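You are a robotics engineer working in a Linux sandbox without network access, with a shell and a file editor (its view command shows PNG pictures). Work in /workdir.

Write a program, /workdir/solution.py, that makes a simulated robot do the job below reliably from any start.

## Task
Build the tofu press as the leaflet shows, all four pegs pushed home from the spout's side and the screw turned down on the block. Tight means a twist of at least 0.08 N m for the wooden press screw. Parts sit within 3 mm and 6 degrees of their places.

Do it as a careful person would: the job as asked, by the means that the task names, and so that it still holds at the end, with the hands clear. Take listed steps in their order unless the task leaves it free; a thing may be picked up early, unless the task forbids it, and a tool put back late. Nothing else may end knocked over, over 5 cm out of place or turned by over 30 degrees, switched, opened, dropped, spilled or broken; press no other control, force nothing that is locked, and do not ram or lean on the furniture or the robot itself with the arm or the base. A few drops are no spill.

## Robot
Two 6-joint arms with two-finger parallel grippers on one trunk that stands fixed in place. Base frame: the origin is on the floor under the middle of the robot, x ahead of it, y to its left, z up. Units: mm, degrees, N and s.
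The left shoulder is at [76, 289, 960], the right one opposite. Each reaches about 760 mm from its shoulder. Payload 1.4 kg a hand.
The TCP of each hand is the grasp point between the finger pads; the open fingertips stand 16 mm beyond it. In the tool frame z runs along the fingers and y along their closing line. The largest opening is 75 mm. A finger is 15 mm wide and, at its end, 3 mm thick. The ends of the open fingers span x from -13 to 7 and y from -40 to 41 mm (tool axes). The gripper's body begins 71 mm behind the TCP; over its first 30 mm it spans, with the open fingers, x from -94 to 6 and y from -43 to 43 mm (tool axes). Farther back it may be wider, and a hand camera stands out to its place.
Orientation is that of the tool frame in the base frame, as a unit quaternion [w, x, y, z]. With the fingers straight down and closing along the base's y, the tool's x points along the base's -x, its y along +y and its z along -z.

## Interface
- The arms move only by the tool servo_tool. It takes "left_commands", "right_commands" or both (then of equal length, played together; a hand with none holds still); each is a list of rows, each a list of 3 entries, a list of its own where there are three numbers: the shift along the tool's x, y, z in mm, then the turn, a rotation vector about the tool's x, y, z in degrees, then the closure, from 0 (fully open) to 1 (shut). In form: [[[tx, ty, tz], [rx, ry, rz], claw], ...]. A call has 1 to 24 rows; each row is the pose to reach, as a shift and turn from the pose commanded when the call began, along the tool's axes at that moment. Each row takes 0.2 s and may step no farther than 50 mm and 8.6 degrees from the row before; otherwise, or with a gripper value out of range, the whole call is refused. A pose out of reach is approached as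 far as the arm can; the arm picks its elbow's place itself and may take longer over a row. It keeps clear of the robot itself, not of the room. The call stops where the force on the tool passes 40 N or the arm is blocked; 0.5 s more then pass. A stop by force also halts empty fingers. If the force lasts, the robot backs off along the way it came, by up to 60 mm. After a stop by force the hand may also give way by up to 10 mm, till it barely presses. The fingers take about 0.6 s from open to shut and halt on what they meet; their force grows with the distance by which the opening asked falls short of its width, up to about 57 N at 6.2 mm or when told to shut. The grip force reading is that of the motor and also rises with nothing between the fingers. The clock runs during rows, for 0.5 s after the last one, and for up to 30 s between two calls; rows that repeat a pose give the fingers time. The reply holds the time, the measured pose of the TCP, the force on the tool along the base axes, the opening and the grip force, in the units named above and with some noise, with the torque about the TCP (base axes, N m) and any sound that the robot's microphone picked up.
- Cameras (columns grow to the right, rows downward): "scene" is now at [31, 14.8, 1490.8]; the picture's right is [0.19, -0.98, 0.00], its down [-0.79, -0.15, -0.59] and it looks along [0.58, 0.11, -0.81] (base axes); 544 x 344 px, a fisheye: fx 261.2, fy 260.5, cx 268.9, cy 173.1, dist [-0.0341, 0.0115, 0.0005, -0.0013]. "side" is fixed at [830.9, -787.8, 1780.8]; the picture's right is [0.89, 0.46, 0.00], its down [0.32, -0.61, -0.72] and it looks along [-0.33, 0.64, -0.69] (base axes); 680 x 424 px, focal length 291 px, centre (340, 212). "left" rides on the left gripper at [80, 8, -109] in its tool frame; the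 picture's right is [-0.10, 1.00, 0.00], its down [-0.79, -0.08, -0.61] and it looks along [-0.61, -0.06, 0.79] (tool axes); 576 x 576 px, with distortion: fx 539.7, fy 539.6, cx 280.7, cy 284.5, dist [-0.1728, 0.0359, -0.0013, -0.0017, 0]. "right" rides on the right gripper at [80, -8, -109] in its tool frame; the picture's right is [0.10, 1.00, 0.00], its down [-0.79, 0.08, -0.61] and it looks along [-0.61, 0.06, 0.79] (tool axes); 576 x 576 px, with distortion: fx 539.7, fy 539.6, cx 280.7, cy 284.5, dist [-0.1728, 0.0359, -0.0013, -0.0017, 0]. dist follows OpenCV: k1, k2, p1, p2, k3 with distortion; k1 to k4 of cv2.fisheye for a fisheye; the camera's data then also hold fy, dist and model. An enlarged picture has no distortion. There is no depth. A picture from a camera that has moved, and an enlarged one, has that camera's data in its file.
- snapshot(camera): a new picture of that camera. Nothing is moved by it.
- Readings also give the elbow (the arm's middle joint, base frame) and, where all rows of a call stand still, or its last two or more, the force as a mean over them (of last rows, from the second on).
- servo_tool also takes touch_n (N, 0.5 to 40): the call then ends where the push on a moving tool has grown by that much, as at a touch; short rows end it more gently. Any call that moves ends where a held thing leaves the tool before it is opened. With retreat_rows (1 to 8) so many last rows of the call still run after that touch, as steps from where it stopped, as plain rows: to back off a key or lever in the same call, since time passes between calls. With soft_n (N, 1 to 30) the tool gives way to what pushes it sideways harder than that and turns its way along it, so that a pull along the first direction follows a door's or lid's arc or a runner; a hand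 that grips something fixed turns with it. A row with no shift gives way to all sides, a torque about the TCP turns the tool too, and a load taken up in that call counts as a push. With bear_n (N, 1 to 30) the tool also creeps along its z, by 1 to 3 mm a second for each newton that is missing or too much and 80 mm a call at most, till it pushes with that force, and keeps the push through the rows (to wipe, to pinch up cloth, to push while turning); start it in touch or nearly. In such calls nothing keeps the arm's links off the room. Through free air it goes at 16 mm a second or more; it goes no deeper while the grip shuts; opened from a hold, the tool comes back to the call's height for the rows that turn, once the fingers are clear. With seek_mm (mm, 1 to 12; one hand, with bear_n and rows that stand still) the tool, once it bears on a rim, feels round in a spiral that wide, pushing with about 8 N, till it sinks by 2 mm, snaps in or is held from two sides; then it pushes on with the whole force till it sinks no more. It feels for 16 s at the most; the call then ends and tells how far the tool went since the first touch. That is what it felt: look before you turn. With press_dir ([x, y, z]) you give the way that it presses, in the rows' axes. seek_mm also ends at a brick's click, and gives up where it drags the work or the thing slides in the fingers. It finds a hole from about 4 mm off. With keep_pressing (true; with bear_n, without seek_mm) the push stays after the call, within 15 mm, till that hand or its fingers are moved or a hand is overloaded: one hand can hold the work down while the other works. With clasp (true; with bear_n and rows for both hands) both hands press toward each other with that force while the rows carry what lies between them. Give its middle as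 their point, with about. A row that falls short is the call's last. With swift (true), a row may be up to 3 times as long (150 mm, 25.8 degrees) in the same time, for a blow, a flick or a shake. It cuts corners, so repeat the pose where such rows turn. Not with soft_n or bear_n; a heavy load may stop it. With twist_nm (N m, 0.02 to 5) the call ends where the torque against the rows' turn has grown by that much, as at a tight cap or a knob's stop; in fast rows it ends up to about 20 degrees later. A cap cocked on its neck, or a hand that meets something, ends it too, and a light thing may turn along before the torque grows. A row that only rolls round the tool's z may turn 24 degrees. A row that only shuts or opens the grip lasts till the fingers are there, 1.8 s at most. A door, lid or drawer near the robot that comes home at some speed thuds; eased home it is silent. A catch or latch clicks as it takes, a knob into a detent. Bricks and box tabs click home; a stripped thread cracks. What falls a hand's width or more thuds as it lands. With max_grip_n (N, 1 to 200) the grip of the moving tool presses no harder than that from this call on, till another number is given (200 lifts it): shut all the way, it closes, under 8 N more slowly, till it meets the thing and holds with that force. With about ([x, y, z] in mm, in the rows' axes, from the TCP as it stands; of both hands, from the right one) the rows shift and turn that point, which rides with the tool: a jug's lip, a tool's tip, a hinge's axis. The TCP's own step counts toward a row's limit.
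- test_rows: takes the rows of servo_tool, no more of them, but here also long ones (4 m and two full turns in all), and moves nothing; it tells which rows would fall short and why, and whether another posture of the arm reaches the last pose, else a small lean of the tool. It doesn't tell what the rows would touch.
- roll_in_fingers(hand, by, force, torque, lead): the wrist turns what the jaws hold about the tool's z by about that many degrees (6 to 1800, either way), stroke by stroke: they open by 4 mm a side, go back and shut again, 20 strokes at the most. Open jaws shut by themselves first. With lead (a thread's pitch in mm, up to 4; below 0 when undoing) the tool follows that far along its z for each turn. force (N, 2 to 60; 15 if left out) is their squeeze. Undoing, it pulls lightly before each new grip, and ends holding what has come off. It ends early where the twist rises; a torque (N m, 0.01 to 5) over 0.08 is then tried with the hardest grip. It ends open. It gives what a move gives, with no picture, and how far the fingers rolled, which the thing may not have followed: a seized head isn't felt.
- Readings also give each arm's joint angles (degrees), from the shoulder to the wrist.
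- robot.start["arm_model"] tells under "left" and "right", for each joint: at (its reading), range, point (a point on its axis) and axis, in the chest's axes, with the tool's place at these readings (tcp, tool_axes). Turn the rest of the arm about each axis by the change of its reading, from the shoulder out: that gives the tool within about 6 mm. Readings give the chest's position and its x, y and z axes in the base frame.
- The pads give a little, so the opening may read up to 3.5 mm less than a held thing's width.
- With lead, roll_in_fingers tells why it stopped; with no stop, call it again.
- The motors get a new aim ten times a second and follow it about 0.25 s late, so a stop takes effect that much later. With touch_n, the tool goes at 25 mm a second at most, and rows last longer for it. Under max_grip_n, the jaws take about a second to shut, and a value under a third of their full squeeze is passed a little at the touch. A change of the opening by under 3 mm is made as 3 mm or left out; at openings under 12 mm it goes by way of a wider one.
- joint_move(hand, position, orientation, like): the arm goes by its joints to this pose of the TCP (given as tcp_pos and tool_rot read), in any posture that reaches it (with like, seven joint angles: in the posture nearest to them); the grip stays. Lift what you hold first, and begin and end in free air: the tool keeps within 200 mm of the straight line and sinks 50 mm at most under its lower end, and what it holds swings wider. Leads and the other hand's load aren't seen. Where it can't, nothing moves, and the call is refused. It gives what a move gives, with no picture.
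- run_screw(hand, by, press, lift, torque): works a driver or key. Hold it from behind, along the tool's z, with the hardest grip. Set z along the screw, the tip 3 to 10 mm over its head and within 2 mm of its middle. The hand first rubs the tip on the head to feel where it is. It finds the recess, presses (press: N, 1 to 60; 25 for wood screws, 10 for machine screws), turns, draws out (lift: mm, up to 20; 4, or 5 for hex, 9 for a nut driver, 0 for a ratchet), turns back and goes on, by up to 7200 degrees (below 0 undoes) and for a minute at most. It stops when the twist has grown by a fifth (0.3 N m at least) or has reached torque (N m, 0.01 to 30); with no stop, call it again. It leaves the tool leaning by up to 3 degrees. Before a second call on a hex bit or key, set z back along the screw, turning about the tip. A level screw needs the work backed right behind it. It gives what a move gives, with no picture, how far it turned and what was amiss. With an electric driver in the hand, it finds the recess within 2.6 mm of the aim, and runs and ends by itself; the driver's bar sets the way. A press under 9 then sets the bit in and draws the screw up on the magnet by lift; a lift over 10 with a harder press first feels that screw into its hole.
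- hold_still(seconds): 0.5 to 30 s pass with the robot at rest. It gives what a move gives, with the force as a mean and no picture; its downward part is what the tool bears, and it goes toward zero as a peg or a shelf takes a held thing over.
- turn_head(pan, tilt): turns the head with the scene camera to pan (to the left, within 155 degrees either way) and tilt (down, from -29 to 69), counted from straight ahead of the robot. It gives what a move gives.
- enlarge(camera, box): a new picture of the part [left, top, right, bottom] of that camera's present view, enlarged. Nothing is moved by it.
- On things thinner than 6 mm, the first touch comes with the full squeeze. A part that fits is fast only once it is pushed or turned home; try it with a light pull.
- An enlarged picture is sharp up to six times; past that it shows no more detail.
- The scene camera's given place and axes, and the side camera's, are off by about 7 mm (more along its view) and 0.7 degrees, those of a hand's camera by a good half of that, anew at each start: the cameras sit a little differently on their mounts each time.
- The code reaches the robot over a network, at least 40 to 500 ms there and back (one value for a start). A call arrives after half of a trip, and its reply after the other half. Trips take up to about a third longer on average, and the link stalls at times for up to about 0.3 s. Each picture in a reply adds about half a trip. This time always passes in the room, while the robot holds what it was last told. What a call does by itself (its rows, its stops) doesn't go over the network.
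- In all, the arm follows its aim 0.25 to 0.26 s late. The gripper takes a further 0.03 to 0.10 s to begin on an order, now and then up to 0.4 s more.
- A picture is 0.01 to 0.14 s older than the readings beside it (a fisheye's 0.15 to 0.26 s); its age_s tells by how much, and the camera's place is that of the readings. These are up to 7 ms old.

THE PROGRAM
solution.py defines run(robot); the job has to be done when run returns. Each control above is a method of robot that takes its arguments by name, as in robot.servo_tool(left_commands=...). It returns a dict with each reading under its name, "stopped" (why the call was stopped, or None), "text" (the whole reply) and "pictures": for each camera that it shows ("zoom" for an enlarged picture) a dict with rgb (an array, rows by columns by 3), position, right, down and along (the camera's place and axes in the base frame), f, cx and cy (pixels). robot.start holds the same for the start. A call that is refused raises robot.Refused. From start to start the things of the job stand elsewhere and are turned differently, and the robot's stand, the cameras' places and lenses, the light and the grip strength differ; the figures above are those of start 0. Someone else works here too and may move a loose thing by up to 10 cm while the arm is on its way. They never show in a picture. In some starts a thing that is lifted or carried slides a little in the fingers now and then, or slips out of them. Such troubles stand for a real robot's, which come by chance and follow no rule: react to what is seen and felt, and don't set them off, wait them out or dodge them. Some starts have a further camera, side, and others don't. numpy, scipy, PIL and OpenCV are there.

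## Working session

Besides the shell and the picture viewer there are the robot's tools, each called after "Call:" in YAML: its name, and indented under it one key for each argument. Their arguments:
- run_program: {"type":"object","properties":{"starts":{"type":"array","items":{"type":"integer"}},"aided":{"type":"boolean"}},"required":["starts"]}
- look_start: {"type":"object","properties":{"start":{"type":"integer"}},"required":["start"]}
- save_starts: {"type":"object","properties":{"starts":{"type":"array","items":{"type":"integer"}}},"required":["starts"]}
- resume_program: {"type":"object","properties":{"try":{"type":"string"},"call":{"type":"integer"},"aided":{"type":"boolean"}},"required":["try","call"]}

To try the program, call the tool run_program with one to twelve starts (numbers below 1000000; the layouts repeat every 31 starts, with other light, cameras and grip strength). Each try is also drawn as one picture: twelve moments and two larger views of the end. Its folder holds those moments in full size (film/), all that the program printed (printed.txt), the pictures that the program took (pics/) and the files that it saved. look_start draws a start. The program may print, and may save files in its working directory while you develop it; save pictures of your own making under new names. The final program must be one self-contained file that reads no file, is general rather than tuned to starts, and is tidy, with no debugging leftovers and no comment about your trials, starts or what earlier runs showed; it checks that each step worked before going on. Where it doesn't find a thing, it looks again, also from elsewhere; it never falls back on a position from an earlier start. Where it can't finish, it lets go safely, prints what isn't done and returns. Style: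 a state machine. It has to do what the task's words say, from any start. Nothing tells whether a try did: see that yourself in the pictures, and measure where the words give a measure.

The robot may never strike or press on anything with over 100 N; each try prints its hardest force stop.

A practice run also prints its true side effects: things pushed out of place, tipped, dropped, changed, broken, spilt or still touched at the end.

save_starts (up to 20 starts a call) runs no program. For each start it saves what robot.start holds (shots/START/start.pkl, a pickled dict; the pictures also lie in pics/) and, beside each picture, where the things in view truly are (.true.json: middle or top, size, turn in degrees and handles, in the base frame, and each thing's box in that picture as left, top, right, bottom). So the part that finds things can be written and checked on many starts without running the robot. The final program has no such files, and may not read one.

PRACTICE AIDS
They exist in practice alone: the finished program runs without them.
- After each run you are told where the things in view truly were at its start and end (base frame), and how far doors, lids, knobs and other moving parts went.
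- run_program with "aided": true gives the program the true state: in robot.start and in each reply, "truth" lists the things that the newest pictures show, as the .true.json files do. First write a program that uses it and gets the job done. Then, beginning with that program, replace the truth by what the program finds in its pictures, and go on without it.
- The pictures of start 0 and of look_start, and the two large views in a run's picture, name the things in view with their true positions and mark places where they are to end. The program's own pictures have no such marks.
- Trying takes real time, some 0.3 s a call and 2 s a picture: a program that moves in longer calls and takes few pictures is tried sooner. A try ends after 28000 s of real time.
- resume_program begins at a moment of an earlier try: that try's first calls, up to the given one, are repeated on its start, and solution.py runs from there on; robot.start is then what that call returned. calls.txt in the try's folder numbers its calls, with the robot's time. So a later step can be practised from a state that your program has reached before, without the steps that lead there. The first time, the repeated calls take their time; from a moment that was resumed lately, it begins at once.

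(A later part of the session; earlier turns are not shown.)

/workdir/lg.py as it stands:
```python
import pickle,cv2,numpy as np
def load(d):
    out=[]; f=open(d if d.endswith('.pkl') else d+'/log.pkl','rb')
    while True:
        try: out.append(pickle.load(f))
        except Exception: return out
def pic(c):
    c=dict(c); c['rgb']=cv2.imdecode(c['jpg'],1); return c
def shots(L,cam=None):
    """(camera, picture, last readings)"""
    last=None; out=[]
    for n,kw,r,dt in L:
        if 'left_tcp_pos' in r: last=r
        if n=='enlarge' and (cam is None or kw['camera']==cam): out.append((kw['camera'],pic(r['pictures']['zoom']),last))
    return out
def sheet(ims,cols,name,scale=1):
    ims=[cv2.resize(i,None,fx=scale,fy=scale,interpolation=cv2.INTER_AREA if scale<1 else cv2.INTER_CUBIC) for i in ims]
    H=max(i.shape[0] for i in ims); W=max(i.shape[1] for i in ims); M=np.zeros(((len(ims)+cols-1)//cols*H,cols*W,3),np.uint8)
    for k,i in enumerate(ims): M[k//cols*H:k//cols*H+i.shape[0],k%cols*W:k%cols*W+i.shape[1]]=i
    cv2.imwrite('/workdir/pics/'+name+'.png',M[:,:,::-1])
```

View /workdir/start0/pics/000_scene.png

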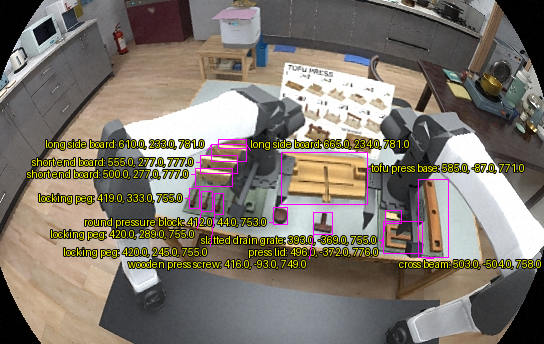

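View /workdir/pics/m.png

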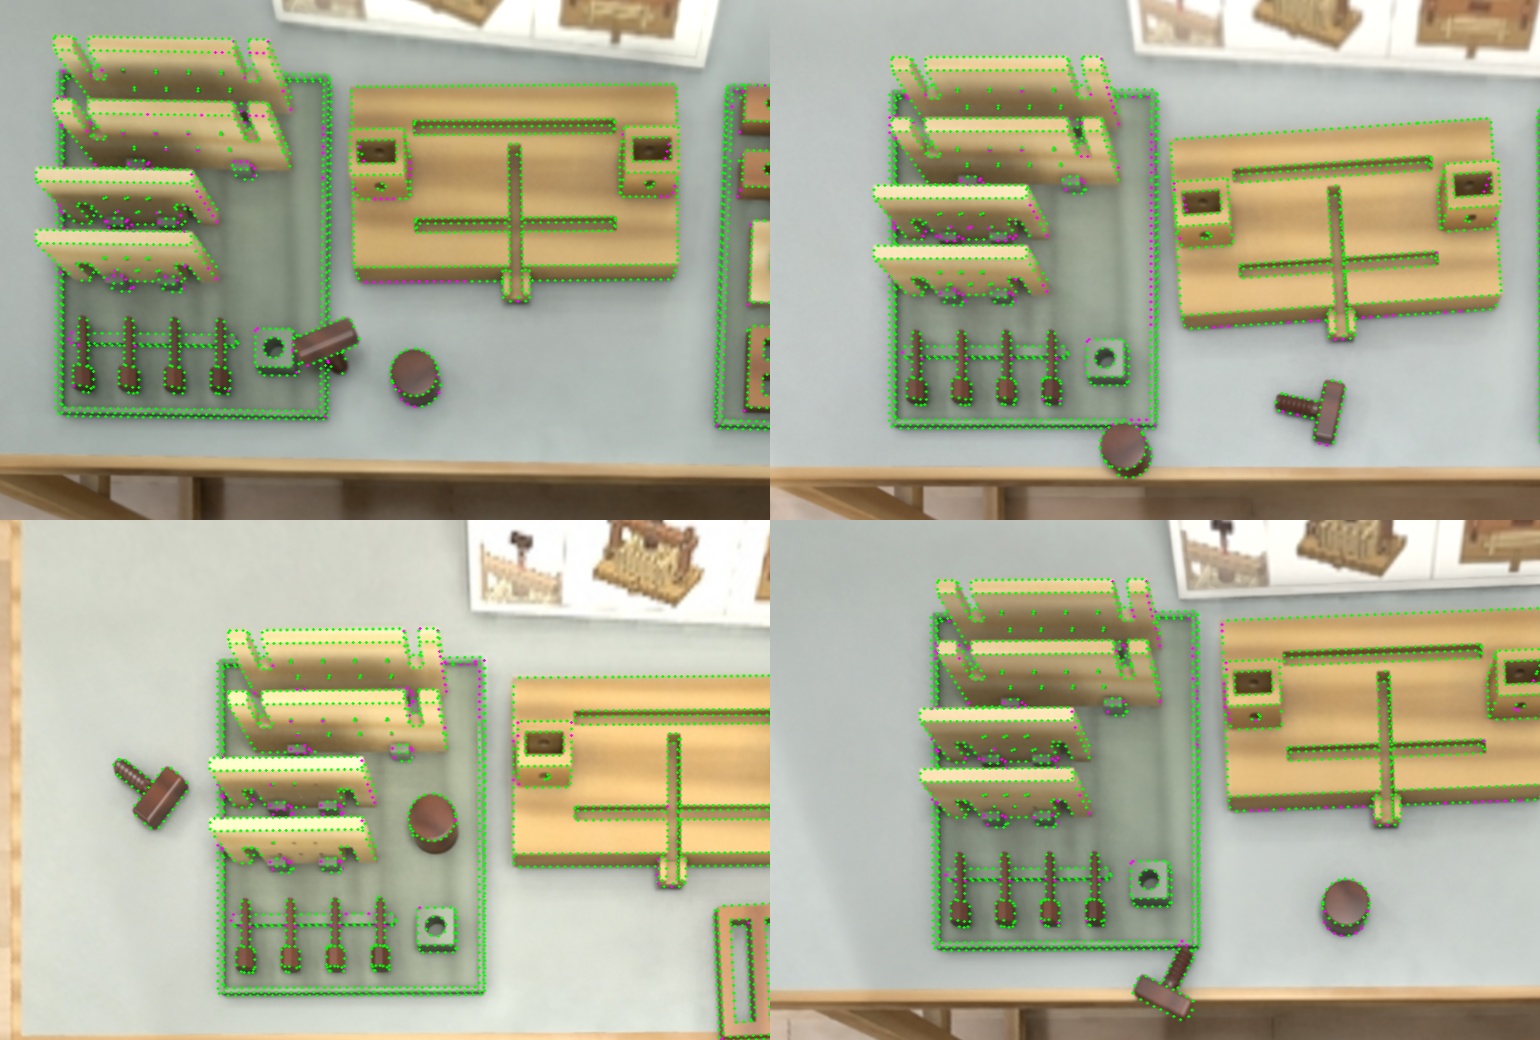

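```bash
cd /workdir && ls runs/004_start0 runs/004_start0/pics | head -60; cat runs/009_start1/calls.txt | head -5; python -c "
import json;d=json.load(open('shots/0/pics/000_scene.true.json'))
print(type(d)); 
for t in (d if isinstance(d,list) else d.get('things',d)): print(t)" | cut -c1-260
```

```text
runs/004_start0:
a0.pkl
a0.png
a1.pkl
a1.png
a2.pkl
a2.png
a3.pkl
a3.png
b0.pkl
b0.png
b1.pkl
b1.png
b2.pkl
b2.png
b3.pkl
b3.png
b4.pkl
b4.png
calls.txt
film
film.png
h00.pkl
h00.png
h01.pkl
h01.png
h02.pkl
h02.png
h03.pkl
h03.png
h04.pkl
h04.png
h05.pkl
h05.png
h06.pkl
h06.png
h07.pkl
h07.png
h08.pkl
h08.png
h09.pkl
h09.png
h10.pkl
h10.png
h11.pkl
h11.png
l00.pkl
l00.png
l01.pkl
l01.png
l02.pkl
l02.png
l03.pkl
l03.png
pics
printed.txt
solution.py

runs/004_start0/pics:
000_left.json
1 2.9 s servo_tool
2 5.3 s servo_tool
3 8.2 s servo_tool
4 9.6 s servo_tool
5 11.0 s servo_tool
<class 'dict'>
{'name': 'tofu press base', 'centre': [585.0, -87.0, 771.0], 'size': [310.0, 193.0, 62.0], 'yaw': -84.0, 'tilt': 0, 'foot_top_z': [740.0, 802.0], 'box': [281, 152, 367, 204]}
{'name': 'long side board', 'centre': [665.0, 234.0, 781.0], 'size': [190.0, 12.0, 68.0], 'yaw': -89.0, 'tilt': 0, 'foot_top_z': [747.0, 815.0], 'box': [218, 139, 246, 148]}
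{'name': 'long side board', 'centre': [610.0, 233.0, 781.0], 'size': [190.0, 12.0, 68.0], 'yaw': -89.0, 'tilt': 0, 'foot_top_z': [747.0, 815.0], 'box': [211, 144, 246, 161]}
{'name': 'short end board', 'centre': [555.0, 277.0, 777.0], 'size': [140.0, 12.0, 60.0], 'yaw': -89.0, 'tilt': 0, 'foot_top_z': [747.0, 807.0], 'box': [200, 155, 237, 173]}
{'name': 'short end board', 'centre': [500.0, 277.0, 777.0], 'size': [140.0, 12.0, 60.0], 'yaw': -89.0, 'tilt': 0, 'foot_top_z': [747.0, 807.0], 'box': [195, 168, 232, 186]}
{'name': 'slatted drain grate', 'centre': [393.0, -369.0, 755.0], 'size': [128.0, 78.0, 16.0], 'yaw': -92.0, 'tilt': 0, 'foot_top_z': [747.0, 763.0], 'box': [383, 221, 422, 253]}
{'name': 'press lid', 'centre': [496.0, -372.0, 776.0], 'size': [128.0, 78.0, 59.0], 'yaw': -92.0, 'tilt': 0, 'foot_top_z': [747.0, 806.0], 'box': [385, 210, 401, 223]}
{'name': 'round pressure block', 'centre': [412.0, 44.0, 753.0], 'size': [46.0, 46.0, 26.0], 'yaw': 95.0, 'tilt': 0, 'foot_top_z': [740.0, 766.0], 'box': [273, 207, 287, 224]}
{'name': 'press upright', 'centre': [641.0, -378.0, 757.0], 'size': [34.0, 20.0, 158.0], 'yaw': -2.0, 'tilt': 90, 'foot_top_z': [747.0, 767.0]}
{'name': 'press upright', 'centre': [579.0, -376.0, 757.0], 'size': [34.0, 20.0, 158.0], 'yaw': -2.0, 'tilt': 90, 'foot_top_z': [747.0, 767.0]}
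{'name': 'cross beam', 'centre': [503.0, -504.0, 758.0], 'size': [300.0, 42.0, 22.0], 'yaw': -2.0, 'tilt': 0, 'foot_top_z': [747.0, 769.0], 'box': [418, 179, 448, 257]}
{'name': 'locking peg', 'centre': [419.0, 333.0, 755.0], 'size': [17.0, 17.0, 70.0], 'yaw': -89.0, 'tilt': 90, 'foot_top_z': [747.0, 764.0], 'box': [189, 188, 199, 208]}
{'name': 'locking peg', 'centre': [420.0, 289.0, 755.0], 'size': [17.0, 17.0, 70.0], 'yaw': -89.0, 'tilt': 90, 'foot_top_z': [747.0, 764.0], 'box': [201, 191, 212, 211]}
{'name': 'locking peg', 'centre': [420.0, 245.0, 755.0], 'size': [17.0, 17.0, 70.0], 'yaw': -89.0, 'tilt': 90, 'foot_top_z': [747.0, 764.0], 'box': [214, 193, 223, 214]}
{'name': 'locking peg', 'centre': [421.0, 201.0, 755.0], 'size': [17.0, 17.0, 70.0], 'yaw': -89.0, 'tilt': 90, 'foot_top_z': [747.0, 764.0]}
{'name': 'wooden press screw', 'centre': [416.0, -93.0, 749.0], 'size': [58.0, 18.0, 64.0], 'yaw': -92.0, 'tilt': 90, 'foot_top_z': [740.0, 758.0], 'box': [313, 212, 332, 234]}
```

```bash
cd /workdir && python -c "
from lg import *
import glob
fs=sorted(glob.glob('runs/004_start0/l0*.png'))
print(fs)
sheet([cv2.imread(f)[:,:,::-1] for f in fs[:12]],4,'m',0.7)"
```

```text
['runs/004_start0/l00.png', 'runs/004_start0/l01.png', 'runs/004_start0/l02.png', 'runs/004_start0/l03.png']
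```

View /workdir/pics/m.png

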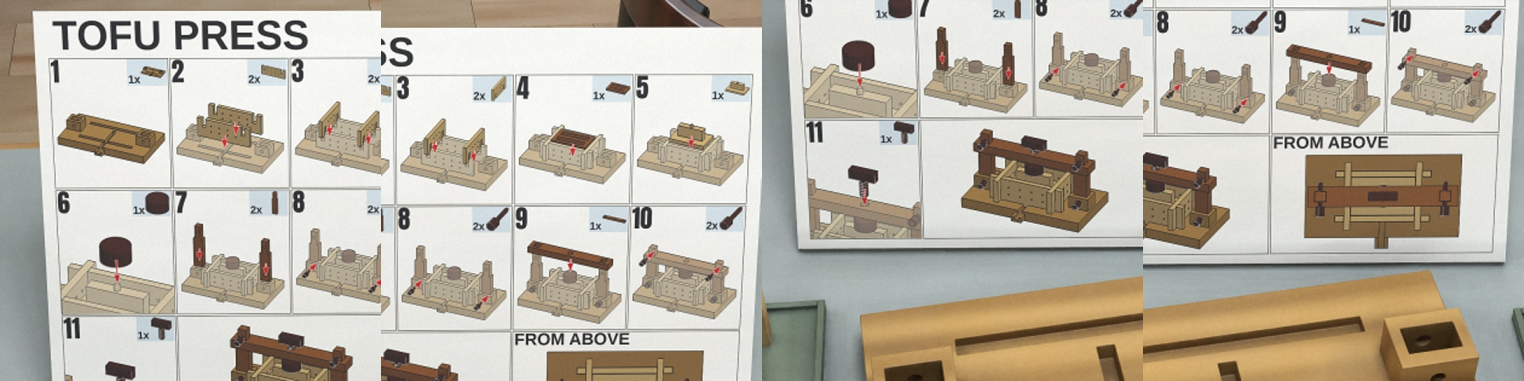

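```bash
cd /workdir && python - <<'E'
import json,glob,numpy as np
for s in range(20):
    T={}
    for f in glob.glob('shots/%d/pics/*.true.json'%s):
        d=json.load(open(f))
        for t in d['things']: T[(t['name'],tuple(t['centre']))]=t
    out='%2d n=%d '%(s,len(T))
    for k in ('base','screw','block','grate','lid'):
        for (n,c),t in T.items():
            if k in n: out+=' %s(%d,%d,%d y%d t%d)'%(k,*c,t['yaw'],t['tilt'])
    print(out)
E
grep -n "" runs/009_start1/calls.txt | tail -2; head -12 runs/005_start1/calls.txt
```

```text
 0 n=16  base(585,-87,771 y-84 t0) screw(416,-93,749 y-92 t90) block(412,44,753 y95 t0) grate(393,-369,755 y-92 t0) lid(496,-372,776 y-92 t0)
 1 n=16  base(538,-38,771 y-91 t0) screw(337,-92,749 y-141 t90) block(479,186,760 y-167 t0) grate(357,-336,755 y-88 t0) lid(460,-332,776 y-88 t0)
 2 n=16  base(502,-85,771 y-93 t0) screw(334,-161,749 y-80 t90) block(337,-8,753 y-81 t0) grate(351,-366,755 y-91 t0) lid(454,-368,776 y-91 t0)
 3 n=16  base(570,10,771 y-90 t0) screw(397,104,749 y-113 t90) block(408,4,753 y51 t0) grate(392,-112,748 y-176 t0) lid(508,-276,776 y-93 t0)
 4 n=16  base(594,14,771 y-93 t0) screw(423,68,749 y87 t90) block(419,153,753 y17 t0) grate(384,-101,748 y-109 t0) lid(512,-277,776 y-94 t0)
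 5 n=16  base(543,-90,771 y-87 t0) screw(346,-201,749 y-129 t90) block(468,141,760 y-91 t0) grate(360,-390,755 y-86 t0) lid(463,-383,776 y-86 t0)
 6 n=16  base(469,-140,771 y-90 t0) screw(476,380,749 y-38 t90) block(430,92,760 y-90 t0) grate(288,-226,748 y-178 t0) lid(415,-421,776 y-87 t0)
 7 n=16  base(532,12,771 y-88 t0) screw(372,183,772 y114 t0) block(358,106,753 y-24 t0) grate(369,-279,755 y-91 t0) lid(472,-281,776 y-91 t0)
 8 n=16  base(575,59,771 y-90 t0) screw(384,52,749 y57 t90) block(370,170,753 y18 t0) grate(415,-232,755 y85 t0) lid(511,-232,776 y-94 t0)
 9 n=16  base(563,-50,771 y-90 t0) screw(394,68,749 y-1 t90) block(527,179,760 y10 t0) grate(412,-340,755 y-86 t0) lid(514,-333,776 y-86 t0)
10 n=16  base(501,-33,771 y-86 t0) screw(337,-6,749 y-12 t90) block(294,172,753 y-22 t0) grate(356,-327,755 y-90 t0) lid(459,-326,776 y-90 t0)
11 n=16  base(535,-89,771 y-88 t0) screw(288,120,749 y-117 t90) block(355,-51,753 y73 t0) grate(349,-371,755 y-88 t0) lid(452,-368,776 y-88 t0)
12 n=16  base(508,17,771 y-93 t0) screw(349,46,749 y72 t90) block(344,136,753 y-13 t0) grate(361,-270,755 y-95 t0) lid(464,-278,776 y-95 t0)
13 n=16  base(573,-50,771 y-89 t0) screw(479,513,749 y-157 t90) block(359,53,753 y-94 t0) grate(414,-316,755 y-91 t0) lid(517,-317,776 y-91 t0)
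14 n=16  base(536,-38,771 y-92 t0) screw(344,-107,749 y-165 t90) block(330,56,753 y-78 t0) grate(361,-324,755 y-88 t0) lid(464,-321,776 y-88 t0)
15 n=16  base(574,9,771 y-94 t0) screw(470,539,749 y-74 t90) block(384,63,753 y149 t0) grate(422,-265,755 y-90 t0) lid(525,-265,776 y-90 t0)
16 n=16  base(536,-35,771 y-86 t0) screw(277,372,749 y85 t90) block(360,-51,753 y-78 t0) grate(357,-365,755 y-80 t0) lid(456,-338,776 y-89 t0)
17 n=16  base(566,-43,771 y-88 t0) screw(385,-102,749 y94 t90) block(517,196,760 y-89 t0) grate(422,-315,755 y-90 t0) lid(525,-315,776 y-90 t0)
18 n=16  base(510,-140,771 y-89 t0) screw(351,-269,749 y-1 t90) block(476,97,760 y-87 t0) grate(363,-438,755 y-90 t0) lid(466,-437,776 y-90 t0)
19 n=16  base(511,-37,771 y-86 t0) screw(338,35,749 y-123 t90) block(467,199,760 y-91 t0) grate(364,-321,755 y-91 t0) lid(467,-323,776 y-91 t0)
213:213 354.1 s servo_tool
214:214 358.2 s servo_tool
1 2.7 s servo_tool
2 4.2 s turn_head
3 4.5 s snapshot
4 5.0 s enlarge
5 5.3 s enlarge
6 5.7 s enlarge
7 6.1 s enlarge
8 9.4 s servo_tool
9 9.6 s enlarge
10 11.5 s servo_tool
11 11.8 s enlarge
12 14.9 s servo_tool
```

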